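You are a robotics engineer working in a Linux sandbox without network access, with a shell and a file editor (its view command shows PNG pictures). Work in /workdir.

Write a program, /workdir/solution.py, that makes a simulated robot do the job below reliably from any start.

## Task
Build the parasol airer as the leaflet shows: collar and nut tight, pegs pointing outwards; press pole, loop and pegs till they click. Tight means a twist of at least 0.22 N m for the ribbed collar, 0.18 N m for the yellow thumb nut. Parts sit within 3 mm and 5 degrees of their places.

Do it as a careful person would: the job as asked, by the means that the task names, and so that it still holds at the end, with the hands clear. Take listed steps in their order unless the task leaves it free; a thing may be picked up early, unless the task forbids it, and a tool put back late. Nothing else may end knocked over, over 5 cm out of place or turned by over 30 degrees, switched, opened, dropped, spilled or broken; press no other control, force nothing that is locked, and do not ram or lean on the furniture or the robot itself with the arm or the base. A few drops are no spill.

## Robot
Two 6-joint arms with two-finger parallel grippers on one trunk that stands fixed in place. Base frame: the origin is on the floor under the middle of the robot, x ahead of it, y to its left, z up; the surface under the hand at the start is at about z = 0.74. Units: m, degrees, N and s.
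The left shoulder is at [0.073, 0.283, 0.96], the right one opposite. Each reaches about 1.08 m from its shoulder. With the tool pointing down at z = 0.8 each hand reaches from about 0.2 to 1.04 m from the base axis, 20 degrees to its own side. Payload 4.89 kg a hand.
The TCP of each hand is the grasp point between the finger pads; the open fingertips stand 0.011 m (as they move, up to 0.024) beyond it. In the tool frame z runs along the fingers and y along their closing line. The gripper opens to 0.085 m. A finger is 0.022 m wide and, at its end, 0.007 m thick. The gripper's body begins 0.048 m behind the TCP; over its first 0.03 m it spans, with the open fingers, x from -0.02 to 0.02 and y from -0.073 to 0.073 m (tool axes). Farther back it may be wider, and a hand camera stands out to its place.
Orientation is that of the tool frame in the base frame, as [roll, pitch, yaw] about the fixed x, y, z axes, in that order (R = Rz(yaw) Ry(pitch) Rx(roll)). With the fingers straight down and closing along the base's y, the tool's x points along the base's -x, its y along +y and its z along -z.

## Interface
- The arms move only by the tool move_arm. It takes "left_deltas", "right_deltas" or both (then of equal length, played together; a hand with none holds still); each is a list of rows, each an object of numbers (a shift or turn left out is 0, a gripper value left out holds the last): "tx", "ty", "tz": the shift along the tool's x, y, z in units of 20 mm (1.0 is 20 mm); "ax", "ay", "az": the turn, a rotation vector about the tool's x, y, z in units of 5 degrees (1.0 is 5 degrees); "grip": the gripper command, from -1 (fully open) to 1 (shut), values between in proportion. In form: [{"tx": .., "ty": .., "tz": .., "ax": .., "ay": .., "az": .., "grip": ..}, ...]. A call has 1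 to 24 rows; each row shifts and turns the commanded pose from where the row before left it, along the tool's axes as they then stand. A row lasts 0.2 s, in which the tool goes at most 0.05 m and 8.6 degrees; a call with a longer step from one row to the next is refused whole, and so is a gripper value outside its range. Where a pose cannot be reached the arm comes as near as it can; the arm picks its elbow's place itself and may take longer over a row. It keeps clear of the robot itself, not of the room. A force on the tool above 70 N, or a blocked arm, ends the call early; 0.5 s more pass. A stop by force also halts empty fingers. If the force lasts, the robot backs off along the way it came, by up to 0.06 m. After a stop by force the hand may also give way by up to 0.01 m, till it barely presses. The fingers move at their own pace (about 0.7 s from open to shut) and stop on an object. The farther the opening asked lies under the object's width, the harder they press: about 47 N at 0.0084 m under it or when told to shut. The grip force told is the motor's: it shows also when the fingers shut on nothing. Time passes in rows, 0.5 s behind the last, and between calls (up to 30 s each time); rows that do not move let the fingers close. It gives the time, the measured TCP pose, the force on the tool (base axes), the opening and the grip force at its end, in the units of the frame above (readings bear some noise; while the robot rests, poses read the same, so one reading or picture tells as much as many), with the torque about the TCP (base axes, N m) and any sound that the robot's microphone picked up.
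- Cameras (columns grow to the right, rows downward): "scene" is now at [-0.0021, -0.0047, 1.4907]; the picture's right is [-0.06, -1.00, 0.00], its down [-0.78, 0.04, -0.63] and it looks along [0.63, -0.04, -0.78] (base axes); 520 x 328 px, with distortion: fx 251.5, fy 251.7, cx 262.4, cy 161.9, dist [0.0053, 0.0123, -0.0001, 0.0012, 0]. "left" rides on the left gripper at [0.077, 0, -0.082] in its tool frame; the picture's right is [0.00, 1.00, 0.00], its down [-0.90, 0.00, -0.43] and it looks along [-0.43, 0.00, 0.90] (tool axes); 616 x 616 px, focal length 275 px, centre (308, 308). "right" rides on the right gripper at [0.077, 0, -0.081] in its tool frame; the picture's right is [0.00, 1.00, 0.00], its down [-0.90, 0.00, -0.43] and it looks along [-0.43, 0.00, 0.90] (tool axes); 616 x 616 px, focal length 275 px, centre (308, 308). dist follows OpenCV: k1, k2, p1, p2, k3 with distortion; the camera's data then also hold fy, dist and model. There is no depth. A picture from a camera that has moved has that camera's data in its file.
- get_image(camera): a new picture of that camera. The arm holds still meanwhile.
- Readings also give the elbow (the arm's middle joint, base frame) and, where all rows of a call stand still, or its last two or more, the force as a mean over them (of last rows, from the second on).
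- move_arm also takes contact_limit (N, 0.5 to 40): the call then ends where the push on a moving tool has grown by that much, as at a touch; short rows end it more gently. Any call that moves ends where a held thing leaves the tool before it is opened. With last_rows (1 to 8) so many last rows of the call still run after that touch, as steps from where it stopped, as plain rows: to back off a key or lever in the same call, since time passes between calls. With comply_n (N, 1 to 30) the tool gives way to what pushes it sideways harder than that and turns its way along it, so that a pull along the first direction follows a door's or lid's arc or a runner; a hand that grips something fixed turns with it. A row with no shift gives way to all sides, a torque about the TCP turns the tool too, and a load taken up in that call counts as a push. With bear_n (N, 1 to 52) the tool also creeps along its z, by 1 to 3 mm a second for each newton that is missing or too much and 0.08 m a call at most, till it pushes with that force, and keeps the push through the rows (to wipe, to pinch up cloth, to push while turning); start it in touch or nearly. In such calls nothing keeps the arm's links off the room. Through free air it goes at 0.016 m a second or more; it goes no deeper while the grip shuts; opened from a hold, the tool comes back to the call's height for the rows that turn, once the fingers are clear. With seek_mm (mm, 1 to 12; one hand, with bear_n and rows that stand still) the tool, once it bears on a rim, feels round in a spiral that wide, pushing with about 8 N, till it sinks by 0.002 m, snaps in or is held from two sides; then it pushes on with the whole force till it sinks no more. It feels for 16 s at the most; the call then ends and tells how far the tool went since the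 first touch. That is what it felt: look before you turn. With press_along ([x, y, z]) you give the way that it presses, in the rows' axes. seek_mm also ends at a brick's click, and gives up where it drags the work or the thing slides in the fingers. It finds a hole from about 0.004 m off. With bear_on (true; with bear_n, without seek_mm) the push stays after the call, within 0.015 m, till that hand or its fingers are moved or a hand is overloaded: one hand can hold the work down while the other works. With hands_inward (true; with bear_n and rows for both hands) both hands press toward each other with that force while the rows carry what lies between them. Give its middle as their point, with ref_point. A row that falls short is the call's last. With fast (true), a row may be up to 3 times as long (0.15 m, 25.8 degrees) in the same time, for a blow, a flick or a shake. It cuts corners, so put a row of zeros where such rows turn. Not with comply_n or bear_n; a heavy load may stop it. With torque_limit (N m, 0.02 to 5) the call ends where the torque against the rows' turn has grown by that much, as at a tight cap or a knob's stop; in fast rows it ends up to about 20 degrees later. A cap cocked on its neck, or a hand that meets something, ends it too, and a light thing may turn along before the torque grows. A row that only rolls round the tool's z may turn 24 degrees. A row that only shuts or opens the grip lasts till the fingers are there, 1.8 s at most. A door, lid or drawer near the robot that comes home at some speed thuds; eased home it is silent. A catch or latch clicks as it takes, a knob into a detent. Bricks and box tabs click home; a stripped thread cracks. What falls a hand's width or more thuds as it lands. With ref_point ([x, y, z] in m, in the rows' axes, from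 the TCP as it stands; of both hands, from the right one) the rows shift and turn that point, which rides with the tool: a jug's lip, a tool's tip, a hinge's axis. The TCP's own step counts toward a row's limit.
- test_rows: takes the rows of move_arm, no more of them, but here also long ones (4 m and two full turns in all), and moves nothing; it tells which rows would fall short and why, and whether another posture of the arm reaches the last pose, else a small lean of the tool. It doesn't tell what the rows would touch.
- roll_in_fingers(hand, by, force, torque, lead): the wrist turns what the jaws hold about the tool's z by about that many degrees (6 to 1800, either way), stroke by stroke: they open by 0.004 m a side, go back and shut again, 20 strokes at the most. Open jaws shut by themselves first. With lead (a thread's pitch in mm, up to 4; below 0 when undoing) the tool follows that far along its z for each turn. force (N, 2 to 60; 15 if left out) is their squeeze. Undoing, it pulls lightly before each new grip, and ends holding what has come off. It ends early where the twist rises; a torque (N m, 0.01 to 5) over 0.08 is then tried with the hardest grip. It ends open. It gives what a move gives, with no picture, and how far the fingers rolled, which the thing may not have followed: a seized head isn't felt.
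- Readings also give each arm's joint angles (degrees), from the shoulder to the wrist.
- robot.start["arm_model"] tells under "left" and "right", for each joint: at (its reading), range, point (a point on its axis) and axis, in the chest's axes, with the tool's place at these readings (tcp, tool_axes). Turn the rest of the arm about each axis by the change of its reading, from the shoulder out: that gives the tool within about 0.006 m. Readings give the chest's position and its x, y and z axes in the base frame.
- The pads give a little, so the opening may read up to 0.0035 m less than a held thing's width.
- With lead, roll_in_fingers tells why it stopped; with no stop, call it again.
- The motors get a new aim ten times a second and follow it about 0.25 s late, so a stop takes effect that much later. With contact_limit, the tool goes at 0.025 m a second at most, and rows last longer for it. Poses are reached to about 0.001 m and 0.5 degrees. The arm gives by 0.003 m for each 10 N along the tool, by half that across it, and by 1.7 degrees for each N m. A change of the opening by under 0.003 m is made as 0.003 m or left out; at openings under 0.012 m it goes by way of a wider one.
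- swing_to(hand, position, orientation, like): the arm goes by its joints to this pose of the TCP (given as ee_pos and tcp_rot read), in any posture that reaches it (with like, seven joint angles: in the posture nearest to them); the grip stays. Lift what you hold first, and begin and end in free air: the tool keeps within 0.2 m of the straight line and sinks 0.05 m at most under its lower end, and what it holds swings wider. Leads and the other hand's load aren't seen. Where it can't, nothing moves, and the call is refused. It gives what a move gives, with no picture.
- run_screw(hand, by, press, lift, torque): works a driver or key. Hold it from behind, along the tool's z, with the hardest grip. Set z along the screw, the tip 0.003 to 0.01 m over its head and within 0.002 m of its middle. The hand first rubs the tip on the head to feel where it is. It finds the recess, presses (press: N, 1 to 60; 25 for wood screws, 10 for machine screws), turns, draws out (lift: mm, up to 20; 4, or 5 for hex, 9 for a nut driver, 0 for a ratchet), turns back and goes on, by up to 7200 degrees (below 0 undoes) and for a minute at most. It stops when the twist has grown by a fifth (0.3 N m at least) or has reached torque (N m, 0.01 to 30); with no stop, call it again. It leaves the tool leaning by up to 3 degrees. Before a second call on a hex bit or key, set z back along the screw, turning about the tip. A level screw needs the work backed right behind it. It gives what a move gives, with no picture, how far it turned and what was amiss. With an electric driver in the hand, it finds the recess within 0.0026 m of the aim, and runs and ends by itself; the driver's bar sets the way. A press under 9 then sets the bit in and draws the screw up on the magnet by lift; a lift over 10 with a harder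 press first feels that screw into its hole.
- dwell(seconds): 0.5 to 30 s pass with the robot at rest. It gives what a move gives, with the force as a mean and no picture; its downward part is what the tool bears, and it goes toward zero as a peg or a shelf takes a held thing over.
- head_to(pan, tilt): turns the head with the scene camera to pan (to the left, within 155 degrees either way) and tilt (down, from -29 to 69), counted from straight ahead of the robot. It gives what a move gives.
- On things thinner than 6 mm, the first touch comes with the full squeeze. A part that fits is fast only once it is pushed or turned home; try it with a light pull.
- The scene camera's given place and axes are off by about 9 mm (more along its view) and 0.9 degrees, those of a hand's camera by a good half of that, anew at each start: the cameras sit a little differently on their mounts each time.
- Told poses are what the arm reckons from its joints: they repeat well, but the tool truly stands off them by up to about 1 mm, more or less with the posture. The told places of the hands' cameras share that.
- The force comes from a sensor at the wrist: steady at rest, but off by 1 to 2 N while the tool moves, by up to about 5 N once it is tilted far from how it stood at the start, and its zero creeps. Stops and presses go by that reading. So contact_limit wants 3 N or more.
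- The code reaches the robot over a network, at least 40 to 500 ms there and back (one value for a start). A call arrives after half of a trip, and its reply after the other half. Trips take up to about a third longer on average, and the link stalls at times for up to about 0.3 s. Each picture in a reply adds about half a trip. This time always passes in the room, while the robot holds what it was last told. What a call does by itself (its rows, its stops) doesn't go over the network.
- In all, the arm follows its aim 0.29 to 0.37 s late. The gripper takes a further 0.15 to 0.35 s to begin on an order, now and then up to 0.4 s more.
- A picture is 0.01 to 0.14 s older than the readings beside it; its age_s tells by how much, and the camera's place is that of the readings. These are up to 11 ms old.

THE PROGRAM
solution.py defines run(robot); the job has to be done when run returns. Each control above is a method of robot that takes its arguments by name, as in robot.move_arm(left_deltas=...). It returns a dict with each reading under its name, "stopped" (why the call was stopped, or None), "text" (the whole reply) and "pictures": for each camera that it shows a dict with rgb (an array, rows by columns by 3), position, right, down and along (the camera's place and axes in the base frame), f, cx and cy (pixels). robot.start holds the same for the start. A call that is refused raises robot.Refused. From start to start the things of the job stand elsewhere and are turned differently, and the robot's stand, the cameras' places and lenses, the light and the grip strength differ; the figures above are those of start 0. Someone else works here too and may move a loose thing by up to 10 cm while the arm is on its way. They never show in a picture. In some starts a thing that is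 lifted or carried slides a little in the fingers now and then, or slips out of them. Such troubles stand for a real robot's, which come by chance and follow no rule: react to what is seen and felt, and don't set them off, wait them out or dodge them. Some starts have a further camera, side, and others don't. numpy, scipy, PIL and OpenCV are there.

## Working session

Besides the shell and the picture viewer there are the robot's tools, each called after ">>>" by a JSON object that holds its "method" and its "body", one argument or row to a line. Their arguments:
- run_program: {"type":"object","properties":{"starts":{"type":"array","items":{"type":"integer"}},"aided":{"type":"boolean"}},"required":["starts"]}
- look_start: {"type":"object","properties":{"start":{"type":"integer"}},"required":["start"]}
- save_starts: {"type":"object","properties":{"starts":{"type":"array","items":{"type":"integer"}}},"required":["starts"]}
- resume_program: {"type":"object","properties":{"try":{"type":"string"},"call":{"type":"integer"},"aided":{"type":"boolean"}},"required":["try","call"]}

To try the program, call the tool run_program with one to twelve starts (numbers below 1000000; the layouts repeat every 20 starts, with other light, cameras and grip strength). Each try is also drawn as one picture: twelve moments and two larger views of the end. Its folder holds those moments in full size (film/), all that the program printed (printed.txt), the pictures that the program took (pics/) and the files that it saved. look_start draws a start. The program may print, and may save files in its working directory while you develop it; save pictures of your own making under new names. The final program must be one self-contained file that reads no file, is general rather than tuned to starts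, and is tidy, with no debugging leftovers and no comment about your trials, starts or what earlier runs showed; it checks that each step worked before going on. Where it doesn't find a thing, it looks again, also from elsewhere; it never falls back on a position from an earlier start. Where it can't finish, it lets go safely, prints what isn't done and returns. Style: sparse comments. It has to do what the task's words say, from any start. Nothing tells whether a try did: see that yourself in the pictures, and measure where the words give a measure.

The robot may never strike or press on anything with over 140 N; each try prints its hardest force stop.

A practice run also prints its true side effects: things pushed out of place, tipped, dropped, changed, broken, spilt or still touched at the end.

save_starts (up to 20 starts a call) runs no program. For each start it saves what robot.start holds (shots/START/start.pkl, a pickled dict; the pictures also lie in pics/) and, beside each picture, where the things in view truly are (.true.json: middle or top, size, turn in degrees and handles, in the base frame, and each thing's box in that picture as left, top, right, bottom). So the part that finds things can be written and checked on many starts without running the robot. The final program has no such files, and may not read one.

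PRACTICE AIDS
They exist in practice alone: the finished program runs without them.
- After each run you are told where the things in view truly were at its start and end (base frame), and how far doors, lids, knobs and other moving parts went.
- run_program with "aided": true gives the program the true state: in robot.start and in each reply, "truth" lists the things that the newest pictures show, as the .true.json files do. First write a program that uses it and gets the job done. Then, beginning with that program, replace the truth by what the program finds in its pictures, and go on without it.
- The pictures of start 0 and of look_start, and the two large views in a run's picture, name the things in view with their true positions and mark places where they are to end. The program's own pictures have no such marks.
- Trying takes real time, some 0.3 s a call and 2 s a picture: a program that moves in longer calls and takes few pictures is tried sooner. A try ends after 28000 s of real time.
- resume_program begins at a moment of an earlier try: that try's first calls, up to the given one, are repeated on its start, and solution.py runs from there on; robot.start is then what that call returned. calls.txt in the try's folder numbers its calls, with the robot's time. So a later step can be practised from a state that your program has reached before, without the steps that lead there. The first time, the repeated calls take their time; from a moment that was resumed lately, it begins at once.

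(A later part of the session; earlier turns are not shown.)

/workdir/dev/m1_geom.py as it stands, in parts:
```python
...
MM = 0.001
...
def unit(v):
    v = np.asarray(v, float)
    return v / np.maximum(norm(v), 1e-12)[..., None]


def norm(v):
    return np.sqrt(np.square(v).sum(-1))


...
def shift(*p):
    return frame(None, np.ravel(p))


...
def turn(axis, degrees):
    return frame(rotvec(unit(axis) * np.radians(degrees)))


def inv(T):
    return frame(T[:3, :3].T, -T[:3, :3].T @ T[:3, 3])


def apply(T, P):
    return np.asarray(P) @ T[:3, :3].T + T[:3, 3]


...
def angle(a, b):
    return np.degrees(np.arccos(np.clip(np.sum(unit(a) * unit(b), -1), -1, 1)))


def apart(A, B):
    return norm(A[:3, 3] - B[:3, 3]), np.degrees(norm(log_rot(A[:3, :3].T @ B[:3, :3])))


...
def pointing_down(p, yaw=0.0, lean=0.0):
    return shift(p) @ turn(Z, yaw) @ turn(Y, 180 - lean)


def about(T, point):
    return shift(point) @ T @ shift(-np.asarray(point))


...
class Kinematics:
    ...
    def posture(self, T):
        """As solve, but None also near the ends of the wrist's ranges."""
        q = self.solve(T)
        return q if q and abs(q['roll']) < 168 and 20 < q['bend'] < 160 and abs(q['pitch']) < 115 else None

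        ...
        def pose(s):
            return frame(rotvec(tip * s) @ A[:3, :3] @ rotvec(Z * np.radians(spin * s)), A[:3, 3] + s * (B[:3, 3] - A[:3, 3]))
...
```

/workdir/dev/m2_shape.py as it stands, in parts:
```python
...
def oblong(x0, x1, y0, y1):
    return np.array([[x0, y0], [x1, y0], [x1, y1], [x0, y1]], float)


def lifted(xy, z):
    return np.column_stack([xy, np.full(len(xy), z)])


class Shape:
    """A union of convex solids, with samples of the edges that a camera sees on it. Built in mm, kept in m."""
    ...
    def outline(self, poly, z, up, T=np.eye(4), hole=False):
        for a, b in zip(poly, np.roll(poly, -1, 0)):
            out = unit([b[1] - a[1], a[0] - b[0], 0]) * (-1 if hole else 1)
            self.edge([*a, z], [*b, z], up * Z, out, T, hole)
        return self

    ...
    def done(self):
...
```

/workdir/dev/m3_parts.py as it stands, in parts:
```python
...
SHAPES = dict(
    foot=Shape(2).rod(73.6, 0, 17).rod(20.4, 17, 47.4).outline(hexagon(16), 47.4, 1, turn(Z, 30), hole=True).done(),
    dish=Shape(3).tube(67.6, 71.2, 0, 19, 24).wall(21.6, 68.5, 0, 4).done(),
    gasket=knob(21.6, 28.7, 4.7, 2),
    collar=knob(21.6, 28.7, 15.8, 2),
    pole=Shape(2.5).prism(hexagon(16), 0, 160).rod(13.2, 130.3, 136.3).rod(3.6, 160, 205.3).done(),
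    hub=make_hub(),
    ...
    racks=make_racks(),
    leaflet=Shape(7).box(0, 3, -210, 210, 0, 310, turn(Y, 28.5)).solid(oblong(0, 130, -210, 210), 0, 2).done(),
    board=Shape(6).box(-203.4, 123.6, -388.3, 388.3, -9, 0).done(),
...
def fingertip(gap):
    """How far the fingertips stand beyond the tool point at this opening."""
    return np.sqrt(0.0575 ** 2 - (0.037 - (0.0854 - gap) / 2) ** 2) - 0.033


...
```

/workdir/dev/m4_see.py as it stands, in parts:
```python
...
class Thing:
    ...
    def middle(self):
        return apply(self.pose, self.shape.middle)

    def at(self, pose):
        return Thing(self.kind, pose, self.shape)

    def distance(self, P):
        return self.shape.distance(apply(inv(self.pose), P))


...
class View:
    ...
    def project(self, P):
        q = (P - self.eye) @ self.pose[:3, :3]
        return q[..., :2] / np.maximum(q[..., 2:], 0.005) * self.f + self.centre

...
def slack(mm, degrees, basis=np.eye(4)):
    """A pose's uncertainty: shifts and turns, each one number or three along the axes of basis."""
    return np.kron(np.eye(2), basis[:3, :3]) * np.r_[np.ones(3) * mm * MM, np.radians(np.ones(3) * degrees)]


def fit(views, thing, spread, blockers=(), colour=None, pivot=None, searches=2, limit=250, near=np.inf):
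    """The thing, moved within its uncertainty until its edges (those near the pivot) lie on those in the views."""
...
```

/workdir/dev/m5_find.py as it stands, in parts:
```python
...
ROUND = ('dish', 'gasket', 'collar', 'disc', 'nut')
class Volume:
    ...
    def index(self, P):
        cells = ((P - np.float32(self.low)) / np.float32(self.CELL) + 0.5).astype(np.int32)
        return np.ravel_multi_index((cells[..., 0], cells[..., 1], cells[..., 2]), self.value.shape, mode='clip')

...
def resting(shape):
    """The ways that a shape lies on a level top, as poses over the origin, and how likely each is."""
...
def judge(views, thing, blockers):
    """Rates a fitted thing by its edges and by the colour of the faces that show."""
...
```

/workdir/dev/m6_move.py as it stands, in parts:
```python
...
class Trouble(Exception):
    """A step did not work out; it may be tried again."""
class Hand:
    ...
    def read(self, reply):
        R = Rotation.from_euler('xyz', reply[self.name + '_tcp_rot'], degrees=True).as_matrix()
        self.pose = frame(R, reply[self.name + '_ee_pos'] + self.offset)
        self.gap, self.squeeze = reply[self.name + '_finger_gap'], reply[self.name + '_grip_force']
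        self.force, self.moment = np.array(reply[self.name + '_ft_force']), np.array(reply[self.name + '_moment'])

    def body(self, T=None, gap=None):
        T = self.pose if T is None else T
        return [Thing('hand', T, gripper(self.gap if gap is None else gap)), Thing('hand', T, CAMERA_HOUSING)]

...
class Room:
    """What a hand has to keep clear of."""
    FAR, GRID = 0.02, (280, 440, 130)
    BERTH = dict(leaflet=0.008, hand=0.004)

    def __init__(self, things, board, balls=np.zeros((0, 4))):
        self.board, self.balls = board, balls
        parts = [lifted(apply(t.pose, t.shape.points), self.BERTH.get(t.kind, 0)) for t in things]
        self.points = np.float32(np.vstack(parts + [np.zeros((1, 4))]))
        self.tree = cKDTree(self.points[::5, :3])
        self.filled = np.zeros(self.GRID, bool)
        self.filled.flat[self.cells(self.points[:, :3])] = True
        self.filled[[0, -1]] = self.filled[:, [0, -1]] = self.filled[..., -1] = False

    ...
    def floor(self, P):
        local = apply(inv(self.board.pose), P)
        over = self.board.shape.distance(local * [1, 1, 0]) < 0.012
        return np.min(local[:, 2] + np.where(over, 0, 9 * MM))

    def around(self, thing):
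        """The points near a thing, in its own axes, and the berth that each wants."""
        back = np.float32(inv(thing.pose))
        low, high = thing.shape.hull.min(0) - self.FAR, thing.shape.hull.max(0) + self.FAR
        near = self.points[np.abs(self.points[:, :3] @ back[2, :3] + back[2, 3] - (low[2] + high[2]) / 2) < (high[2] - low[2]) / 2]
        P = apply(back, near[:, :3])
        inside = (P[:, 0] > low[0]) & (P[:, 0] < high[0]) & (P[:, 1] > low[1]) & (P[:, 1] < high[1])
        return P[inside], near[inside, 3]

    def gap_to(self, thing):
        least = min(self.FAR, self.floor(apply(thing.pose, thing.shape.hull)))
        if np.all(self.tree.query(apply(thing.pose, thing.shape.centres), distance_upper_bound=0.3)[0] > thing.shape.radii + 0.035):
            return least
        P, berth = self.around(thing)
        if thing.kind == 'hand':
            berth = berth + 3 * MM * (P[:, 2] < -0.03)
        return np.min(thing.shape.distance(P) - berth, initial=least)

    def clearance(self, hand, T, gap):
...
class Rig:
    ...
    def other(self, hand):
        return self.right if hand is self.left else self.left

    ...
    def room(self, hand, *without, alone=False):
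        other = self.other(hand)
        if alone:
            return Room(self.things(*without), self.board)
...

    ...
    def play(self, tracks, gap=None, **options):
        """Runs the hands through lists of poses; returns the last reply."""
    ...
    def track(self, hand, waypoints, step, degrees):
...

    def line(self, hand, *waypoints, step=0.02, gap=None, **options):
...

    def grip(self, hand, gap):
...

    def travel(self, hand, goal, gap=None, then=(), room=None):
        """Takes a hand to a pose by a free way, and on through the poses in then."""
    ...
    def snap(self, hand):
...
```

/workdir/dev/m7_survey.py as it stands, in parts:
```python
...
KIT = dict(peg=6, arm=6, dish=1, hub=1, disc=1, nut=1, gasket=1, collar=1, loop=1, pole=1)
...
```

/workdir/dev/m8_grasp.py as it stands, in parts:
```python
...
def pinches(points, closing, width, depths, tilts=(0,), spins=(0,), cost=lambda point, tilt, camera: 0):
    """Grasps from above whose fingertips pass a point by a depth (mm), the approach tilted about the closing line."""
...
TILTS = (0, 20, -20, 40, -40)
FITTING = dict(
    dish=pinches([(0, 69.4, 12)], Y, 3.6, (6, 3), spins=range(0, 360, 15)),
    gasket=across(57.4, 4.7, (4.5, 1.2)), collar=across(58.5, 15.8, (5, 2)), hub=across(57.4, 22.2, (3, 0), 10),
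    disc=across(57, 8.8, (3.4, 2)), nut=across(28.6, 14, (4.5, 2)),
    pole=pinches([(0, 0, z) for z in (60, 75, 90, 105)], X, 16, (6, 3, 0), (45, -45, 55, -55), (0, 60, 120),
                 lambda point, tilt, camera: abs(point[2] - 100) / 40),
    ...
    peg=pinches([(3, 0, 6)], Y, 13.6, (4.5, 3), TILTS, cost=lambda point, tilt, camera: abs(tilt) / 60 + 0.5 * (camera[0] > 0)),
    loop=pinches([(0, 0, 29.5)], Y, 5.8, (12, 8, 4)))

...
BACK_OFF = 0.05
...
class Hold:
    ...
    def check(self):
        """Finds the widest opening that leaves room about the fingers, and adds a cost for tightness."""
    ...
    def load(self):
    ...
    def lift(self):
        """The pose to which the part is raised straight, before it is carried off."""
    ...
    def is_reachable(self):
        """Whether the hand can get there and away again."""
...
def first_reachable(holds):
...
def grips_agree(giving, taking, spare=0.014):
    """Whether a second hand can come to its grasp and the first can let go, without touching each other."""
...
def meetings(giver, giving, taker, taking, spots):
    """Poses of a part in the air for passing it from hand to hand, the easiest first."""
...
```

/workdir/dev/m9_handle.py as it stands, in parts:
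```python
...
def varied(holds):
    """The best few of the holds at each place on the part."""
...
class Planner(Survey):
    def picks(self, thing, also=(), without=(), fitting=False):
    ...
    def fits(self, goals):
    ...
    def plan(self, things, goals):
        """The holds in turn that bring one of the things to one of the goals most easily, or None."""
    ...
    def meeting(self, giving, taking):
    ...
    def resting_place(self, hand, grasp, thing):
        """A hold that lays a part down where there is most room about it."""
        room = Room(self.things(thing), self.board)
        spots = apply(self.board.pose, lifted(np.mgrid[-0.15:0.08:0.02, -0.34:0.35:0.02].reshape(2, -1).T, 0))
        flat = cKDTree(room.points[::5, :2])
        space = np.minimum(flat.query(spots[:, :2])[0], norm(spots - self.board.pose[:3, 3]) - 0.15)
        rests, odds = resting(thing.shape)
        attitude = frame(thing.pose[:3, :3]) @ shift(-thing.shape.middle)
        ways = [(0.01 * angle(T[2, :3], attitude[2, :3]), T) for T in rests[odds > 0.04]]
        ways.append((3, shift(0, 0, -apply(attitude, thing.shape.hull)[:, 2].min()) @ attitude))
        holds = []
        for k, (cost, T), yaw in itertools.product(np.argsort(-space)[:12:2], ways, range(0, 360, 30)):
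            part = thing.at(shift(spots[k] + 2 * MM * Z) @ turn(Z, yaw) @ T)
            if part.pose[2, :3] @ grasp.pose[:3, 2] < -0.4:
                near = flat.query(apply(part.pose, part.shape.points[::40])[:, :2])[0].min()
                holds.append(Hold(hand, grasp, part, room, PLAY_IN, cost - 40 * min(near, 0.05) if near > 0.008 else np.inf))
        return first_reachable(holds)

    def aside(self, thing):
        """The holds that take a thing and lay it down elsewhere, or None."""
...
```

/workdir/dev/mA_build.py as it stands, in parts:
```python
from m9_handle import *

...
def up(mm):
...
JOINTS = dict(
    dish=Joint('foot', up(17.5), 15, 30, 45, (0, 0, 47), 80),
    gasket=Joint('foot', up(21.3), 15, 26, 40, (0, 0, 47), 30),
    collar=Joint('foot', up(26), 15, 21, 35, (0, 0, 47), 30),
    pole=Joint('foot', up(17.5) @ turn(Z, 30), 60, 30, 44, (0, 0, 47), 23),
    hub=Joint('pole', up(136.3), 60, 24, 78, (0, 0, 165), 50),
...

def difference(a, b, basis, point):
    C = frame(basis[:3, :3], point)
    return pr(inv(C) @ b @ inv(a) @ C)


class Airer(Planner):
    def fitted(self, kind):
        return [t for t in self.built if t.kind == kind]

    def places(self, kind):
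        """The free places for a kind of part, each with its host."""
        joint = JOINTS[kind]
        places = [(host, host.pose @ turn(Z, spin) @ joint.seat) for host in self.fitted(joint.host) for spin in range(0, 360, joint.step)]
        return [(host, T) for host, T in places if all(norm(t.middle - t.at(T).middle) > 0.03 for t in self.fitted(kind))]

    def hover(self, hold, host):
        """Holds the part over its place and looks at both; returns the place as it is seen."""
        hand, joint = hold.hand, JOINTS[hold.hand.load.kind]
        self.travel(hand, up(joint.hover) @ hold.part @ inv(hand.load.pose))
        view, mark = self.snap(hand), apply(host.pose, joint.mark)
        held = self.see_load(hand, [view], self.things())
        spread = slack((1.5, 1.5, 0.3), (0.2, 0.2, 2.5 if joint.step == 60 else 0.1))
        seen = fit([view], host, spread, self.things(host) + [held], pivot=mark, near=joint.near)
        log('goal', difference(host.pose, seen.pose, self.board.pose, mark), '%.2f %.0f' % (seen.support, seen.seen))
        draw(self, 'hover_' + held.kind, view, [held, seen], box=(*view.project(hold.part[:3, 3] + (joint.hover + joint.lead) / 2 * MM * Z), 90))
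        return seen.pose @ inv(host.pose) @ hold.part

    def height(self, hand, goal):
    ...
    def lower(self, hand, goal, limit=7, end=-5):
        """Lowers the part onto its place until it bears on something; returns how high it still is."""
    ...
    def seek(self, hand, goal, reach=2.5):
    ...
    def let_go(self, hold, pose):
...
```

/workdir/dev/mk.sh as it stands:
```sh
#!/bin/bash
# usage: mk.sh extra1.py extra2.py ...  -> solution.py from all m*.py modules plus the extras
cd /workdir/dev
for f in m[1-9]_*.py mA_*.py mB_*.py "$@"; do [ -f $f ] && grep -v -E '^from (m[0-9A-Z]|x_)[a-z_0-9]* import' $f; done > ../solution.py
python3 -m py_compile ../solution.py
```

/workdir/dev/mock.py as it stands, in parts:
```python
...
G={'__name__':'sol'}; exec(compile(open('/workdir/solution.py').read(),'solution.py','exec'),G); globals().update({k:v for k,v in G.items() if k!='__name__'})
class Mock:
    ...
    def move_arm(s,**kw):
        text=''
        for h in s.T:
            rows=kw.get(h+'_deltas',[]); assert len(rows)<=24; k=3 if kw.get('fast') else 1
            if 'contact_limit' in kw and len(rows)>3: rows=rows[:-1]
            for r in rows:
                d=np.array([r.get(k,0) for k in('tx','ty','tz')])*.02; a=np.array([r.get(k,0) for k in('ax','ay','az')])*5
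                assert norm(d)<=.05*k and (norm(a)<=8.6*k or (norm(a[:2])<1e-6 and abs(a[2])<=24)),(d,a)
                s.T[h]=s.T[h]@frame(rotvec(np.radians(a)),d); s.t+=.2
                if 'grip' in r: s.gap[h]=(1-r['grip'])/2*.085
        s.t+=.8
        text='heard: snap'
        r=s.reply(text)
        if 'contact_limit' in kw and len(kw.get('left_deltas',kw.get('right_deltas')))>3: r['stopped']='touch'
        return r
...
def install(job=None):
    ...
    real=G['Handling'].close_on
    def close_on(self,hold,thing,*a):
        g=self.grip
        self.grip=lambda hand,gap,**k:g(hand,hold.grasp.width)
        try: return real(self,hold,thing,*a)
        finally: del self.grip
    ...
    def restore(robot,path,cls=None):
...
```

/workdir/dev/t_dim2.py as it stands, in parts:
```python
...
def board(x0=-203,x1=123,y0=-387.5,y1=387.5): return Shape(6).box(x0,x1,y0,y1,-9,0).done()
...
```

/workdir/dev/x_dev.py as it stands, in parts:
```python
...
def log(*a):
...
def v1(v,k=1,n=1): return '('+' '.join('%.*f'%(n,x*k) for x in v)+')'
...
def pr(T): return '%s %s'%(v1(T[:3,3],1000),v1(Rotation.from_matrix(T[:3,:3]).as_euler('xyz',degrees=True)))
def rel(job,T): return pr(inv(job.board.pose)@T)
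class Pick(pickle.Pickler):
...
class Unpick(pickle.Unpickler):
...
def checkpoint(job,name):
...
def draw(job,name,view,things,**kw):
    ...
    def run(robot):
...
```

```bash
cd /workdir/dev; python3 - <<'E'
s=open('m6_move.py').read()
a=s.index('    def around(self, thing):'); b=s.index('    def gap_to(')
s=s[:a]+'''    def around(self, thing):
        """The points near a thing, in its own axes, and the berth that each wants."""
        corners, back = apply(thing.pose, thing.shape.hull), np.float32(inv(thing.pose))
        low, high = np.float32(corners.min(0) - self.FAR), np.float32(corners.max(0) + self.FAR)
        x, y, z, _ = near = self.columns[:, slice(*np.searchsorted(self.columns[1], (low[1], high[1])))]
        near = near[:, (x > low[0]) & (x < high[0]) & (z > low[2]) & (z < high[2])]
        P = back[:3, :3] @ near[:3] + back[:3, 3:]
        inside = np.all((P > thing.shape.hull.min(0)[:, None] - self.FAR) & (P < thing.shape.hull.max(0)[:, None] + self.FAR), 0)
        return P[:, inside].T, near[3, inside]

'''+s[b:]
s=s.replace("        self.tree = cKDTree(self.points[::5, :3])\n","        self.tree, self.columns = cKDTree(self.points[::5, :3]), self.points[np.argsort(self.points[:, 1])].T.copy()\n")
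open('m6_move.py','w').write(s)
E
cat > t_plan.py <<'E'
"""t_plan.py starts: planning-only walk through a layout"""
from mock import *
G['log']=lambda *a:None
ORDER=['dish','gasket','collar','pole','hub','arm','disc','nut','loop','peg']
def walk(s):
    job,n=Unpick(open('/workdir/dev/lay/ck_%d.pkl'%s,'rb')).load(); job.__class__=Planner; out=[]; T0=time.time(); O=job.board.pose[:3,3]
    for t in job.loose:
        if t.kind in ROUND+('hub',) and t.pose[2,2]<0: t.pose=t.pose@about(turn(X,180),t.shape.middle)
    def places(kind):
        j=JOINTS[kind]; P=[Thing(kind,h.pose@turn(Z,a)@j.seat) for h in job.built if h.kind==j.host for a in range(0,360,j.step)]
        P=[p for p in P if all(norm(t.middle-p.middle)>.03 for t in job.built if t.kind==kind)]
        for p in P:
            p.hover=j.hover*MM; d=unit((p.middle-O)[:2]); p.cost=.6*(1+d@unit([-.4,1])) if kind in('arm','peg') else 0
        return P
    def move(thing,way): out.append('[%s%s aside %.1f]'%(thing.kind,v1(thing.middle[:2]-O[:2],1000,0),way[0].cost)); thing.pose=way[1].part.pose; thing.grasps=None
    endangered=None
    for kind in ['dish','gasket','collar','pole','hub']+['arm']*6+['disc','nut','loop']+['peg']*6:
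        if kind=='pole':
            keep=list(job.built)
            for k in ['pole','hub']+['arm']*6+['loop']: job.built.append(places(k)[0])
            um=job.built[len(keep):]; job.built=keep; endangered=[]
            for t in job.loose:
                if t.kind in('pole','hub') or norm(t.middle-O)>.36: continue
                wo=[o for o in job.loose if ORDER.index(o.kind)<=ORDER.index(t.kind)]
                if first_reachable(job.picks(t,um,wo,True)): continue
                a=first_reachable(job.picks(t,um,wo))
                if a is None or a.cost>2.2:
                    b=first_reachable(job.picks(t,(),wo))
                    if b and (a is None or a.cost>b.cost+.8): endangered.append(t)
            out.append('|%d'%len(endangered))
        if kind in('hub','arm'):
            for t in list(endangered):
                if t not in job.loose: endangered.remove(t); continue
                if t.kind=='arm' and sum(b.kind=='arm' for b in job.built)<2: continue
                way=job.aside(t)
                if way: move(t,way); endangered.remove(t)
        for tries in range(3):
            things=[t for t in job.loose if t.kind==kind]
            if not things: out.append(kind+':none'); job.built.append(places(kind)[0]); break
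            first=[t for t in things if t in (endangered or [])]
            way=(first and job.plan(first,places(kind))) or job.plan(things,places(kind))
            if way:
                job.loose.remove(way[0].part); job.built.append(way[-1].part)
                if kind in('arm','peg','loop'): out.append('%s%s%.1f/%.1f'%(kind[0],'>' if len(way)>2 else '',way[0].cost,way[-1].cost-way[-1].part.cost))
                break
            way=next(((t,w) for t in things for w in [job.aside(t)] if w),None)
            if way: move(*way)
            else:
                out.append('%s:STUCK%s'%(kind,v1(things[0].middle-O,1000,0)))
                with open('lay/stuck_%d_%s.pkl'%(s,kind),'wb') as f: Pick(f).dump((job,0))
                job.loose.remove(things[0]); job.built.append(places(kind)[0]); break
        else:
            with open('lay/stuck_%d_%s.pkl'%(s,kind),'wb') as f: Pick(f).dump((job,0))
    print(s,'%.0fs'%(time.time()-T0),' '.join(out),flush=True)
if os.environ.get('PROF'):
    import cProfile,pstats; cProfile.run('walk(int(sys.argv[1]))','/tmp/prof'); pstats.Stats('/tmp/prof').sort_stats('cumtime').print_stats(28)
else:
    for s in sys.argv[1:]: walk(int(s))
E
./mk.sh x_dev.py; (python3 t_plan.py 0 1 2 3 4 5 6 7 8 9 > /tmp/o1.txt 2>&1 &); timeout 570 python3 t_plan.py 10 11 12 13 14 15 16 17 19 > /tmp/o2.txt 2>&1; sleep 30; cat /tmp/o1.txt /tmp/o2.txt
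```

```text
0 40s |0 a0.5/0.3 a0.5/0.3 a0.5/0.3 a0.6/0.5 a>0.1/0.3 a>0.7/0.5 l>0.5/0.0 p0.8/0.2 p0.8/0.2 p>0.1/0.2 p>0.3/0.2 p>0.1/0.2 p>0.6/0.3
1 44s |0 a0.4/0.3 a0.4/0.3 a2.1/0.6 a1.8/1.3 a>0.2/0.4 a>2.6/2.5 l>1.2/0.0 p0.8/0.2 p>0.3/0.3 p>0.1/0.3 p>0.1/1.9 p>0.1/1.9 peg:STUCK(-57 312 16)
2 49s |0 a0.4/0.3 a0.4/0.3 a0.5/0.3 a0.5/0.4 a0.5/0.4 a1.6/1.0 l>0.5/0.0 p>0.1/0.2 p>0.1/0.2 p>0.1/0.2 [peg(-41 296) aside 1.8] p>0.1/0.3 [peg(-132 235) aside 0.2] p>0.1/0.2 [peg(-82 118) aside 1.1] p>0.4/0.2
3 38s |0 a0.4/0.3 a0.4/0.3 a0.5/0.3 a0.5/0.4 a0.5/0.4 a>1.0/0.8 l>0.4/0.0 p0.8/0.2 p0.9/0.2 p>0.1/0.2 p>0.6/0.3 p>1.4/0.2 p>3.2/0.3
4 40s |1 a0.6/0.3 a0.6/0.5 a0.4/0.4 a0.5/0.4 a0.4/0.4 a>0.4/0.4 [loop(53 -134) aside 1.0] [loop(50 -260) aside 0.4] [loop(50 -260) aside 0.4] p0.8/0.2 p>0.6/0.2 p>2.0/0.6 [peg(-133 219) aside 0.2] p>0.1/0.2 peg:STUCK(-50 235 8) peg:STUCK(-65 284 8)
5 34s |0 a0.5/0.3 a0.5/0.5 a0.6/0.4 a0.8/0.8 a0.9/0.8 a>0.1/0.6 [loop(-55 -195) aside 0.5] [loop(50 -260) aside 0.4] [loop(50 -260) aside 0.4] p0.7/0.2 p0.8/0.5 p>0.1/0.2 p>0.5/1.3 p>1.9/0.3 [peg(-25 121) aside 0.9] p>2.1/1.3
6 42s |1 a>1.0/0.6 a0.4/0.3 a0.4/0.3 a0.4/0.4 a0.4/0.4 a>0.4/2.5 l>0.4/0.0 p0.8/0.2 p>0.1/0.2 p>0.1/0.2 p>0.7/0.2 p>1.0/0.2 p>1.5/0.3
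7 36s |0 a0.4/0.3 a0.4/0.3 a0.4/0.3 a0.4/0.5 a>0.2/0.3 a>1.4/0.8 l>0.9/0.0 p0.8/0.2 p0.8/0.7 p>0.3/0.2 p>1.4/0.3 p>1.4/1.9 peg:STUCK(-58 295 12)
8 44s |0 a0.5/0.3 a0.5/0.3 a0.8/0.4 a>0.4/0.4 a>0.1/0.3 a4.2/3.1 l>1.2/0.0 p>0.1/0.2 p>0.1/0.7 p>0.5/0.3 p>1.3/0.5 p>0.8/1.9 p>1.7/1.9
9 26s |0 a0.4/0.3 a0.4/0.3 a0.5/0.3 a0.5/0.4 a0.6/0.4 a>1.2/0.3 l>1.0/0.0 p0.8/0.2 p0.8/0.2 p0.8/0.2 p>0.3/0.2 p>0.9/0.2 [peg(-64 218) aside 1.3] p>0.4/0.2
10 42s |0 a0.5/0.3 a0.5/0.4 a0.8/0.9 a>0.1/0.4 a>0.1/0.3 arm:STUCK(-56 192 7) l>0.5/0.0 p0.9/0.2 p0.8/0.7 p0.8/0.9 p>0.1/0.3 p>0.8/1.9 p>0.9/1.9
11 38s |0 a0.5/0.3 a0.5/0.3 a0.5/0.4 a>0.6/0.4 a>1.0/2.1 arm:STUCK(140 173 -2) l>0.5/0.0 p0.8/0.2 p0.8/0.7 p0.8/0.3 p>0.9/1.9 p>1.6/1.9 peg:STUCK(-116 79 8)
12 42s |0 a0.5/0.3 a0.5/0.3 a>0.1/0.2 a>0.1/0.3 a>0.1/0.4 arm:none l>0.6/0.0 p0.8/0.2 p0.9/0.2 p>0.3/0.7 p>1.7/0.2 p>1.3/0.2 p>1.5/0.2
13 45s |0 a0.4/0.3 a0.5/0.3 a0.5/0.3 a>0.4/0.3 a>0.6/0.4 arm:STUCK(-66 194 6) l>1.3/0.0 p>0.1/0.2 p>0.1/0.2 p>0.4/0.3 p>0.4/0.2 p>0.5/0.2 [peg(-109 122) aside 0.6] p>0.1/0.7
14 38s |0 a0.5/0.3 a0.5/0.3 a0.5/0.3 a0.5/0.4 a0.5/0.4 a>0.1/0.4 l>0.8/0.2 p>0.1/0.2 p>0.1/0.2 p>0.8/0.2 p>1.4/0.2 p>1.5/0.2 peg:STUCK(-82 237 12)
15 43s |0 a0.4/0.3 a0.4/0.3 a0.4/0.3 a0.5/0.4 a0.5/0.4 a>0.6/1.2 l>0.6/0.0 p>0.1/0.2 p>0.1/0.2 p>0.6/0.2 p>1.2/0.2 [peg(-64 215) aside 1.5] p>0.1/0.2 [peg(-63 308) aside 1.4] p>0.4/0.2
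16 49s |0 a0.5/0.3 a0.5/0.3 a>0.1/0.2 a>0.4/0.4 a>0.1/0.3 a>2.6/4.1 l>1.2/0.0 p0.8/0.2 p0.9/0.2 p>0.1/0.2 p>0.3/0.7 p>0.5/0.2 p>0.8/0.3
17 38s |0 a0.4/0.3 a0.5/0.3 a0.5/0.3 a0.5/0.4 a0.5/0.4 a>1.2/0.6 l>0.4/0.0 p>0.1/0.2 p>0.1/0.2 p>0.1/0.2 p>0.3/0.2 p>0.6/0.2 p>2.3/0.3
19 34s |0 a0.2/0.3 a0.5/0.4 a0.5/0.3 a0.5/0.4 a0.5/0.4 a>0.3/0.4 l>0.4/0.0 p>0.1/0.2 p>0.9/0.2 p>1.1/0.3 p>1.4/0.2 p>2.6/0.3 peg:STUCK(-69 124 12)
```

```bash
cd /workdir/dev; python3 - <<'E'
s=open('m6_move.py').read()
s=s.replace("over = self.board.shape.distance(local * [1, 1, 0]) < 0.012","over = self.board.shape.distance(local * [1, 1, 0]) < 0.002")
s=s.replace("BERTH = dict(leaflet=0.008, hand=0.004)","BERTH = dict(leaflet=0.004, hand=0.004)")
s=s.replace("self.points = np.float32(np.vstack(parts + [np.zeros((1, 4))]))","self.points = np.float32(np.vstack(parts + [lifted(apply(board.pose, BOARD_EDGE), 0)]))")
open('m6_move.py','w').write(s)
s=open('m3_parts.py').read()
s=s.replace(""").done(),
)
""",""").done(),
)
BOARD_EDGE = Shape(3).outline(oblong(-203.4, 123.6, -388.3, 388.3), 0, 1).edges
BOARD_EDGE = np.vstack(BOARD_EDGE)[:, :3]
""")
s=s.replace("leaflet=Shape(7)","leaflet=Shape(5)")
open('m3_parts.py','w').write(s)
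E
./mk.sh x_dev.py; cat > /tmp/w.py <<'E'
import sys; sys.path.insert(0,'/workdir/dev')
from mock import *
G['log']=lambda *a:None
job,n=Unpick(open('/workdir/dev/lay/stuck_4_loop.pkl','rb')).load(); O=job.board.pose[:3,3]
t=[t for t in job.loose if t.kind=='loop'][0]; print(rel(job,t.pose)); t.grasps=None
R,o=resting(t.shape)
for T,w in zip(R,o): print(v1(T[2,:3],1,2),'%.2f'%w)
H=job.picks(t); good=[p for hand in job.hands for p in varied([h for h in H if h.hand is hand])]
for p in good: print(p.hand.name,'%.1f w%.0f'%(p.cost,p.grasp.width*1000),pr(p.grasp.pose),[grips_agree(p.grasp,f) for f in FITTING['loop']])
E
python3 /tmp/w.py; python3 t_why.py 11,arm,140,173
```

```text
(26.7 -261.9 13.3) (-100.9 -4.5 -84.6)
(-0.00 0.98 -0.20) 0.11
(-0.04 0.98 -0.19) 0.01
(0.08 0.98 -0.19) 0.10
(0.04 0.98 -0.19) 0.01
(-0.08 0.98 -0.19) 0.10
(-0.08 -0.98 -0.19) 0.10
(-0.04 -0.98 -0.19) 0.01
(-0.00 -0.98 -0.20) 0.11
(0.04 -0.98 -0.19) 0.01
(0.08 -0.98 -0.19) 0.10
(0.00 0.00 1.00) 0.32
right 1.3 w47 (12.8 -19.2 23.4) (90.0 0.0 -175.5) [False, False, False, False, False, False]
right 1.3 w47 (12.8 -19.2 23.4) (-90.0 0.0 4.5) [False, False, False, False, False, False]
right 0.4 w35 (0.0 -20.4 26.0) (0.0 79.1 90.0) [True, True, True, True, True, True]
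right 0.6 w35 (0.0 -20.8 20.8) (0.0 79.1 90.0) [True, True, True, True, True, True]
right 0.4 w17 (0.0 -15.6 -3.6) (0.0 79.1 90.0) [True, True, True, True, True, True]
right 0.5 w17 (0.0 -19.5 -4.4) (0.0 79.1 90.0) [True, True, True, True, True, True]
right 1.6 w47 (-12.2 -20.4 23.4) (90.0 0.0 -175.5) [False, False, False, False, False, False]
right 1.6 w47 (-12.2 -20.4 23.4) (-90.0 0.0 4.5) [False, False, False, False, False, False]
right 1.0 w17 (11.7 -20.2 -0.6) (-0.0 78.0 120.0) [False, False, True, True, True, True]
right 1.1 w17 (11.1 -19.3 -5.5) (-0.0 78.0 120.0) [True, True, True, True, True, True]
right 0.6 w35 (0.0 -20.5 31.1) (0.0 79.1 90.0) [True, True, True, True, True, True]
right 0.7 w35 (0.0 -22.9 30.6) (0.0 79.1 90.0) [True, True, True, True, True, True]
right 1.1 w17 (0.0 -17.0 -14.2) (-0.0 59.1 90.0) [True, True, True, True, True, True]
right 1.1 w17 (0.0 -14.4 -12.7) (-0.0 59.1 90.0) [True, True, True, True, True, True]
right 1.2 w17 (10.6 -18.4 -10.4) (-0.0 78.0 120.0) [True, True, True, True, True, True]
right 1.6 w17 (10.6 -18.4 -10.4) (-0.0 -78.0 -60.0) [True, True, True, True, True, True]
11,arm,140,173 456 237 29
   50 left 1.6 w12 o19 (141.7 157.7 22.6) (179.3 -20.0 83.8) True True lift 32 True
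   55 left 1.6 w12 o19 (141.7 157.7 22.6) (-179.3 20.0 -96.2) True True lift 32 True
   73 left 1.7 w12 o19 (142.2 162.3 24.7) (179.3 -20.0 83.8) True True lift 32 True
   44 left 1.7 w12 o19 (142.3 163.1 22.3) (179.3 -20.0 83.8) True True lift 32 True
   64 left 1.7 w12 o19 (142.8 167.7 24.4) (179.3 -20.0 83.8) True True lift 32 True
   83 left 1.7 w12 o19 (142.2 162.3 24.7) (-179.3 20.0 -96.2) True True lift 32 True
```

```bash
cd /workdir/dev; cat >> /tmp/w.py <<'E'
print(O)
j=JOINTS['loop']; P=[Thing('loop',h.pose@turn(Z,a)@j.seat) for h in job.built if h.kind=='pole' for a in range(0,360,60)]
for p in P: p.cost=0; p.hover=.024
F=job.fits(P); print([(f.hand.name[0],round(f.cost,1)) for f in F if f.check()][:80:3])
f=min((f for f in F if f.hand is job.left),key=lambda f:f.cost); p=good[2]; print(f.cost,f.is_reachable(),p.is_reachable())
print(job.meeting(p,f)); 
spots = [(4 * z + 0.3 * (y < 0), apply(job.board.pose, (-0.06, y, z))) for y in (0.24, -0.24) for z in (0.1, 0.15, 0.2, 0.27)]
M=meetings(p.hand,p.grasp,f.hand,f.grasp,spots); print(len(M))
for c,pose in M[:12]: print('%.1f'%c,rel(job,pose),[ '%.0f'%(1000*p.room.clearance(h.hand,pose@h.grasp.pose@shift(0,0,-b),.03)) for h in (p,f) for b in (0,.05)],'%.0f %.0f'%(angle((pose@p.grasp.pose)[:3,2],-Z),angle((pose@f.grasp.pose)[:3,2],-Z)))
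E
python3 /tmp/w.py | tail -17 | cut -c1-400
```

```text
[ 0.73 -0.09  0.75]
[('r', np.float64(0.0)), ('r', np.float64(0.2)), ('r', np.float64(0.2)), ('r', np.float64(0.2)), ('r', np.float64(0.4)), ('r', np.float64(0.2)), ('r', np.float64(0.1)), ('r', np.float64(0.2)), ('r', np.float64(0.0)), ('r', np.float64(0.3)), ('r', np.float64(0.0)), ('r', np.float64(0.6))]
inf False True
[<sol.Hold object at 0x7f8754dc0690>, <sol.Hold object at 0x7f8754dc05f0>]
202
2.5 (-75.1 227.4 70.5) (-50.4 0.0 -50.0) ['11', '20', '16', '20'] 50 50
2.6 (-68.3 222.2 70.5) (-50.4 0.0 -25.0) ['-20', '-8', '17', '20'] 50 50
2.7 (-60.0 220.3 70.5) (-50.4 0.0 0.0) ['-43', '-4', '9', '20'] 50 50
2.7 (-75.1 227.4 120.5) (-50.4 0.0 -50.0) ['20', '20', '20', '20'] 50 50
2.7 (-44.9 227.4 70.5) (-50.4 -0.0 50.0) ['-8', '-1000', '-4', '12'] 50 50
2.7 (-81.6 235.1 72.3) (-50.4 20.0 -50.0) ['-7', '10', '18', '20'] 53 53
2.7 (-51.7 222.2 70.5) (-50.4 0.0 25.0) ['-45', '-6', '-3', '11'] 50 50
2.8 (-68.3 222.2 120.5) (-50.4 0.0 -25.0) ['-2', '-4', '20', '20'] 50 50
2.8 (-68.6 219.6 72.3) (-50.4 -20.0 -50.0) ['5', '18', '18', '20'] 53 53
2.8 (-77.5 226.4 72.3) (-50.4 20.0 -25.0) ['-39', '-21', '13', '20'] 53 53
2.9 (-59.2 217.9 72.3) (-50.4 -20.0 -25.0) ['-0', '16', '9', '20'] 53 53
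2.9 (-60.0 220.3 120.5) (-50.4 0.0 0.0) ['4', '-16', '20', '20'] 50 50
```

```bash
cd /workdir/dev; grep -h -E '^(pre|held|goal|after) ' ../runs/01[4-7]_start9/log.txt | cut -c1-110; python3 - <<'E'
s=open('m8_grasp.py').read()
s=s.replace("loop=pinches([(0, 0, 29.5)], Y, 5.8, (12, 8, 4)))","loop=pinches([(0, 0, 29.5)], Y, 5.8, (12, 8, 4), TILTS[:3], cost=lambda point, tilt, camera: abs(tilt) / 15))")
open('m8_grasp.py','w').write(s)
s=open('m9_handle.py').read()
s=s.replace("""        rests, odds = resting(thing.shape)
""","""        space = np.minimum(space, 0.07) - [0.03 * any(h.arm.posture(pointing_down(p + (0.04, 0, 0.06))) is None for h in self.hands) for p in spots]
        rests, odds = resting(thing.shape)
""").replace("np.argsort(-space)[:12:2]","np.argsort(0.02 * norm(spots[:, :2] - (0.3, 0)) - space)[:12:2]")
open('m9_handle.py','w').write(s)
E
git -C /workdir status 2>/dev/null | head -1; mv mA_build.py mB_build.py; cat > mA_carry.py <<'E'
from m9_handle import *


# ---------------------------------------------------------------- picking, passing and laying down

class Handling(Planner):
    def close_on(self, hold):
        hand, kind = hold.hand, hold.part.kind
        self.grip(hand, 0.056 if kind == 'gasket' else 0)
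        if not max(0.002, hold.grasp.width - 0.007) < hand.gap < hold.grasp.width + 0.005:
            self.grip(hand, hold.opening)
            raise Trouble(f'the fingers did not close on the {kind}')
        hand.load = hold.load()

    def approach(self, hand, T):
        """Goes to a grasp from behind, feeling for what may be in the way."""
        if self.play({hand: self.track(hand, [T @ shift(0, 0, -0.018)], 0.012, 8) + [T @ shift(0, 0, -k * 0.003) for k in range(5, -1, -1)]},
                     contact_limit=10)['stopped'] and apart(hand.pose, T)[0] > 0.003:
            self.line(hand, T @ shift(0, 0, -BACK_OFF))
            raise Trouble('the fingers met something on their way in')

    def pick(self, hold):
        hand, thing = hold.hand, hold.part
        self.park(self.other(hand))
        self.travel(hand, hold.tool @ shift(0, 0, -BACK_OFF), hold.opening)
        self.doubt = thing
        view, others = self.snap(hand), self.things(thing)
        seen = judge([view], fit([view], thing, slack((1.5, 1.5, 0.3), (1, 1, 3)), others), others)
        log('pre', thing.kind, difference(thing.pose, seen.pose, self.board.pose, thing.middle), '%.2f %.2f %.0f' % (seen.support, seen.tint, seen.seen))
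        draw(self, 'pre_' + thing.kind, view, [seen])
        contact = apply(hold.tool, fingertip(hold.grasp.width) * Z)
        change = apply(seen.pose @ inv(thing.pose), contact) - contact
        if seen.seen > 40 and (seen.support < 0.3 or seen.tint < 0.3 or norm(change) > 0.004 or apart(seen.pose, thing.pose)[1] > 8):
            raise Trouble(f'the {thing.kind} is not where it was')
        self.approach(hand, shift(change) @ hold.tool)
        self.close_on(hold)
        self.loose.remove(thing)
        self.line(hand, hold.lift() @ inv(hold.tool) @ hand.aim, step=0.012)

    def see_load(self, hand, views, others=(), loose=1):
        """The held part as the views show it."""
        held = hand.held()[0]
        pivot = apply(hand.pose, (fingertip(hand.gap) - 0.007) * Z)
        seen = fit(views, held, slack((2, 0.4, 1), (1.5, 4, 1.5), hand.pose) * loose, others, pivot=pivot, searches=2 + (loose > 1))
        log('held', held.kind, difference(held.pose, seen.pose, hand.pose, pivot), '%.2f %.0f' % (seen.support, seen.seen))
        hand.load = seen.at(inv(hand.pose) @ seen.pose)
        return seen

    def hand_over(self, give, take):
        giver, taker = give.hand, take.hand
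        self.travel(giver, give.tool)
        views = [self.snap(giver)]
        seen = self.see_load(giver, views, loose=2)
        self.travel(taker, seen.pose @ take.grasp.pose @ shift(0, 0, -0.04), take.opening)
        views.append(self.snap(taker))
        views[0].blockers = giver.body()[:1]
        both = fit(views, seen, slack(1, 2))
        again = fit(views[1:], both, slack(0.8, 0.5))
        log('taker sees', difference(seen.pose, both.pose, taker.pose, taker.pose[:3, 3]), difference(both.pose, again.pose, taker.pose, taker.pose[:3, 3]), '%.2f' % again.support)
        draw(self, 'give', views[0], [seen]), draw(self, 'take', views[1], [again])
        self.approach(taker, again.pose @ take.grasp.pose)
        self.close_on(take)
        giver.load = None
        self.grip(giver, give.opening)
        self.line(giver, giver.aim @ shift(0, 0, -BACK_OFF))
        self.park(giver)

    def park(self, hand):
        goal = pointing_down(apply(self.board.pose, (-0.1, hand.side * 0.42, 0.27)))
        if apart(hand.aim, goal)[0] > 0.01:
            self.travel(hand, goal)

    def lay_down(self, hold):
        hand, thing = hold.hand, hold.part
        self.travel(hand, hold.lift())
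        self.line(hand, hold.tool, step=0.01, contact_limit=8)
        hand.load = None
        self.grip(hand, hold.opening)
        self.loose.append(thing)
        self.line(hand, hand.aim @ shift(0, 0, -BACK_OFF))

    def fetch(self, holds):
        log('plan', holds[0].part.kind, rel(self, holds[0].part.pose), ' | '.join('%s %.2f w%.0f o%.0f %s' % (h.hand.name, h.cost, h.grasp.width * 1000, h.opening * 1000, rel(self, h.tool)) for h in holds))
        self.pick(holds[0])
        if len(holds) > 2:
            self.hand_over(*holds[1:3])
        return holds[-1]
E
python3 - <<'E'
s=open('/workdir/dev/mB_build.py').read()
s=s.replace("from m9_handle","from mA_carry").replace("class Airer(Planner)","class Airer(Handling)")
a=s.index('def difference'); b=s.index('class Airer')
d=s[a:b]; s=s[:a]+'''class Place(Thing):
    """A part as it is to sit on its host."""

    def __init__(self, kind, pose, host):
        super().__init__(kind, pose)
        self.host, self.hover, self.cost = host, JOINTS[kind].hover * MM, 0.0


'''+s[b:]
open('/workdir/dev/x_dev.py','a').write('\n'+d)
a=s.index('    def places('); b=s.index('    def hover(')
s=s[:a]+'''    def places(self, kind):
        """The free places for a kind of part; those that would overhang the racks cost most."""
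        joint = JOINTS[kind]
        places = [Place(kind, host.pose @ turn(Z, spin) @ joint.seat, host) for host in self.fitted(joint.host) for spin in range(0, 360, joint.step)]
        for place in places:
            place.cost = 5 * (place.middle - self.board.pose[:3, 3]) @ (-0.4, 1, 0) + 0.7 if KIT[kind] > 1 else 0
        return [place for place in places if all(norm(t.middle - place.middle) > 0.03 for t in self.fitted(kind))]

'''+s[b:]
s=s.replace("def hover(self, hold, host):","def hover(self, hold):").replace("hand, joint = hold.hand, JOINTS[hold.hand.load.kind]\n        self.travel(hand, up(joint.hover) @ hold.part @","hand, host, joint = hold.hand, hold.part.host, JOINTS[hold.part.kind]\n        self.travel(hand, up(joint.hover) @ hold.part.pose @")
s=s.replace("view.project(hold.part[:3, 3]","view.project(hold.part.pose[:3, 3]").replace("@ inv(host.pose) @ hold.part\n","@ inv(host.pose) @ hold.part.pose\n")
open('/workdir/dev/mB_build.py','w').write(s)
E
sed -i 's/mB_\*.py/mB_*.py mC_*.py/' mk.sh
cat > e5.py <<'E'
def put(s,kind,**kw):
    way=s.plan([t for t in s.loose if t.kind==kind],s.places(kind)); hold=s.fetch(way)
    goal=s.hover(hold); left=s.lower(hold.hand,goal,**kw)
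    if left>JOINTS[kind].lead-6: left=s.seek(hold.hand,goal)
    return hold,goal,left
@guarded
def run(robot):
    s=restore(robot,'/workdir/runs/017_start9/ck_arm3.pkl',Airer); R=s.right
    for k in range(4,6):
        hold,goal,left=put(s,'arm'); assert left<4
        s.let_go(hold,goal)
        checkpoint(s,'arm%d'%k)
    hold,goal,left=put(s,'disc',end=-8)
    s.let_go(hold,goal)
    checkpoint(s,'disc')
    hold,goal,left=put(s,'nut',end=-3)
    checkpoint(s,'nut0')
E
sed -i "s/def close_on(self,hold,thing,\*a):/def close_on(self,hold,*a):/; s/try: return real(self,hold,thing,\*a)/try: return real(self,hold,*a)/" mock.py
python3 - <<'E'
s=open('/workdir/dev/mock.py').read()
s=s.replace("if 'contact_limit' in kw and len(rows)>3: rows=rows[:-1]","if kw.get('contact_limit')==7 and len(rows)>3: rows=rows[:-1]").replace("if 'contact_limit' in kw and len(kw.get(","if kw.get('contact_limit')==7 and len(kw.get(")
open('/workdir/dev/mock.py','w').write(s)
E
./mk.sh x_dev.py e5.py; python3 mock.py; grep -v '^#' /tmp/log.txt | cut -c1-400
```

```text
pre gasket (-0.3 -0.3 0.1) (0.7 -0.6 -0.0) 0.56 0.96 169
held gasket (0.2 -0.1 3.6) (0.2 0.9 -0.0) 0.60 156
goal (-1.5 1.1 0.4) (-0.1 0.2 -0.0) 0.67 87
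after gasket (-1.2 1.2 22.1) (-0.1 0.5 -0.0) 0.21
pre collar (0.1 -0.0 -0.0) (1.4 0.0 -0.0) 0.57 0.83 178
held collar (0.4 0.1 -0.4) (0.2 -2.2 0.0) 0.47 165
goal (-1.3 1.1 0.1) (-0.0 0.1 0.0) 0.61 77
after collar (-0.8 1.0 26.0) (0.5 0.6 -75.0) 0.31
pre pole (-1.3 -0.8 -0.6) (-0.5 0.6 0.1) 0.65 0.80 200
held pole (-0.5 -0.1 0.1) (0.1 -1.2 0.1) 0.68 79
goal (-0.2 0.4 0.2) (0.1 0.1 0.0) 0.41 97
after pole (0.4 -0.2 17.4) (-0.3 0.1 89.5) 0.66
pre collar (-0.2 0.2 -0.0) (1.5 -0.0 -0.0) 0.56 0.83 178
held collar (1.6 -0.0 -1.3) (-0.1 -1.8 -0.0) 0.47 165
goal (-1.4 1.0 0.1) (-0.0 0.1 0.0) 0.59 79
after collar (-2.8 -0.1 26.6) (1.0 -0.2 -75.0) 0.63
pre pole (-1.1 -0.6 -0.6) (-0.4 0.5 0.1) 0.64 0.80 199
held pole (-1.7 -0.2 0.3) (-0.4 -1.2 -0.1) 0.67 81
goal (-1.7 -1.0 0.3) (0.1 0.1 0.0) 0.48 98
after pole (-0.6 -0.9 18.5) (-0.2 -0.5 89.8) 0.49
pre collar (-0.4 0.1 0.0) (1.4 0.1 0.0) 0.58 0.86 178
held collar (1.7 -0.0 -1.0) (-0.0 -1.6 -0.0) 0.48 163
goal (-1.3 1.4 0.2) (-0.0 0.1 0.0) 0.63 76
after collar (-0.7 0.7 27.1) (0.6 0.2 -75.0) 0.57
pre pole (-1.5 -0.7 -0.7) (-0.5 0.6 0.0) 0.68 0.80 201
held pole (2.8 -0.0 -0.4) (-0.0 3.8 -0.1) 0.46 122
goal (-0.0 0.2 0.2) (0.1 0.1 -0.0) 0.50 95
after pole (-1.5 -1.9 19.1) (1.4 1.0 131.5) 0.42
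pre hub (-0.4 -0.8 0.2) (0.1 0.6 0.1) 0.79 0.89 211
held hub (-0.4 0.0 0.1) (-0.2 0.0 -0.2) 0.73 196
goal (-0.9 0.5 -0.0) (0.0 0.0 -0.0) 0.13 61
after hub (-1.1 2.5 155.4) (-0.2 -1.8 -108.6) 0.08
pre pole (-1.5 -0.9 -0.7) (-0.5 0.8 -0.2) 0.80 0.80 194
held pole (-0.5 -0.0 -0.1) (0.1 -1.2 0.4) 0.72 98
goal (1.0 -0.9 0.1) (0.0 0.0 0.1) 0.65 54
after pole (0.9 -1.2 18.0) (-0.5 0.4 89.9) 0.67
pre hub (-0.2 -0.7 0.2) (0.1 0.6 -0.0) 0.78 0.89 208
held hub (0.2 0.0 0.3) (-0.1 -0.0 -0.1) 0.76 194
goal (-1.6 2.4 -0.0) (0.0 0.0 -0.0) 0.54 39
after hub (-0.4 1.7 154.4) (-0.0 0.3 -150.0) 0.77
pre arm (-0.5 0.9 0.7) (-0.2 0.8 0.0) 0.76 0.40 136
held arm (1.0 -0.0 0.9) (0.2 6.4 0.1) 0.61 89
goal (0.6 -1.3 0.1) (-0.0 -0.0 -0.1) 0.72 161
after arm (16.1 -9.3 176.1) (-0.2 0.9 -29.4) 0.55
pre arm (-0.1 1.0 0.2) (-0.6 0.3 -0.1) 0.77 0.18 136
held arm (0.2 -0.0 0.3) (0.1 2.7 0.0) 0.57 82
goal (0.7 -1.5 0.2) (0.0 0.0 -0.0) 0.66 141
after arm (16.4 9.7 175.8) (-0.1 -0.1 30.4) 0.49
pre arm (0.3 0.4 0.7) (-0.1 0.8 0.0) 0.79 0.18 137
held arm (0.9 -0.0 0.5) (0.1 0.5 0.0) 0.67 76
goal (0.6 -1.2 0.2) (-0.0 0.0 1.8) 0.62 140
after arm (0.4 -18.7 176.2) (0.8 0.2 -89.9) 0.50
pre arm (-0.0 0.2 0.8) (-0.1 0.9 -0.0) 0.77 0.38 136
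held arm (-0.9 -0.1 0.2) (-0.1 0.7 0.1) 0.65 80
goal (0.6 -1.2 0.3) (0.0 0.0 0.4) 0.61 113
after arm (0.1 20.0 176.2) (0.4 -0.1 90.7) 0.65
EXC Trouble('no free way for the right hand')
mock ok 3s
plan arm (133.1 119.7 9.6) (1.7 4.6 164.5) right 0.84 w10 o26 (110.0 126.9 35.9) (178.3 -4.6 -15.5) | right 1.54 w10 o20 (-36.3 22.1 204.4) (-180.0 0.0 -30.0)
pre arm (0.0 0.0 0.0) (-0.0 0.0 0.0) 0.60 0.80 200
held arm (0.0 0.0 0.0) (0.0 0.0 0.0) 0.60 200
goal (0.0 -0.0 -0.0) (0.0 0.0 0.0) 0.60 200
lowered to -3.8
after arm (-17.3 11.1 176.1) (-0.0 -0.0 150.0) 0.60
plan arm (-149.6 196.9 4.8) (91.7 -1.0 105.4) right 1.58 w21 o37 (-168.0 306.1 30.9) (178.2 -20.0 -74.0) | right 0.86 w21 o35 (-102.0 253.0 164.8) (-135.0 0.0 -50.0) | left 1.04 w10 o24 (-18.0 227.0 135.2) (137.0 14.7 -34.8) | left 1.02 w10 o20 (-36.3 -19.1 199.3) (-180.0 0.0 30.0)
no route [array([0.02, 0.02]), array([-0.03,  0.02])] (550.1 31.7 999.1) (-179.9 -0.1 -30.1) (414.4 332.3 826.5) (178.2 -20.0 -74.0)
Traceback (most recent call last):
  File "solution.py", line 1848, in run
    try: f(robot)
         ~^^^^^^^
  File "solution.py", line 1867, in run
    hold,goal,left=put(s,'arm'); assert left<4
                   ~~~^^^^^^^^^
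  File "solution.py", line 1859, in put
    way=s.plan([t for t in s.loose if t.kind==kind],s.places(kind)); hold=s.fetch(way)
                                                                          ~~~~~~~^^^^^
  File "solution.py", line 1642, in fetch
    self.pick(holds[0])
    ~~~~~~~~~^^^^^^^^^^
  File "solution.py", line 1583, in pick
    self.travel(hand, hold.tool @ shift(0, 0, -BACK_OFF), hold.opening)
    ~~~~~~~~~~~^^^^^^^^^^^^^^^^^^^^^^^^^^^^^^^^^^^^^^^^^^^^^^^^^^^^^^^^
  File "solution.py", line 1204, in travel
    raise Trouble(f'no free way for the {hand.name} hand')
sol.Trouble: no free way for the right hand
```

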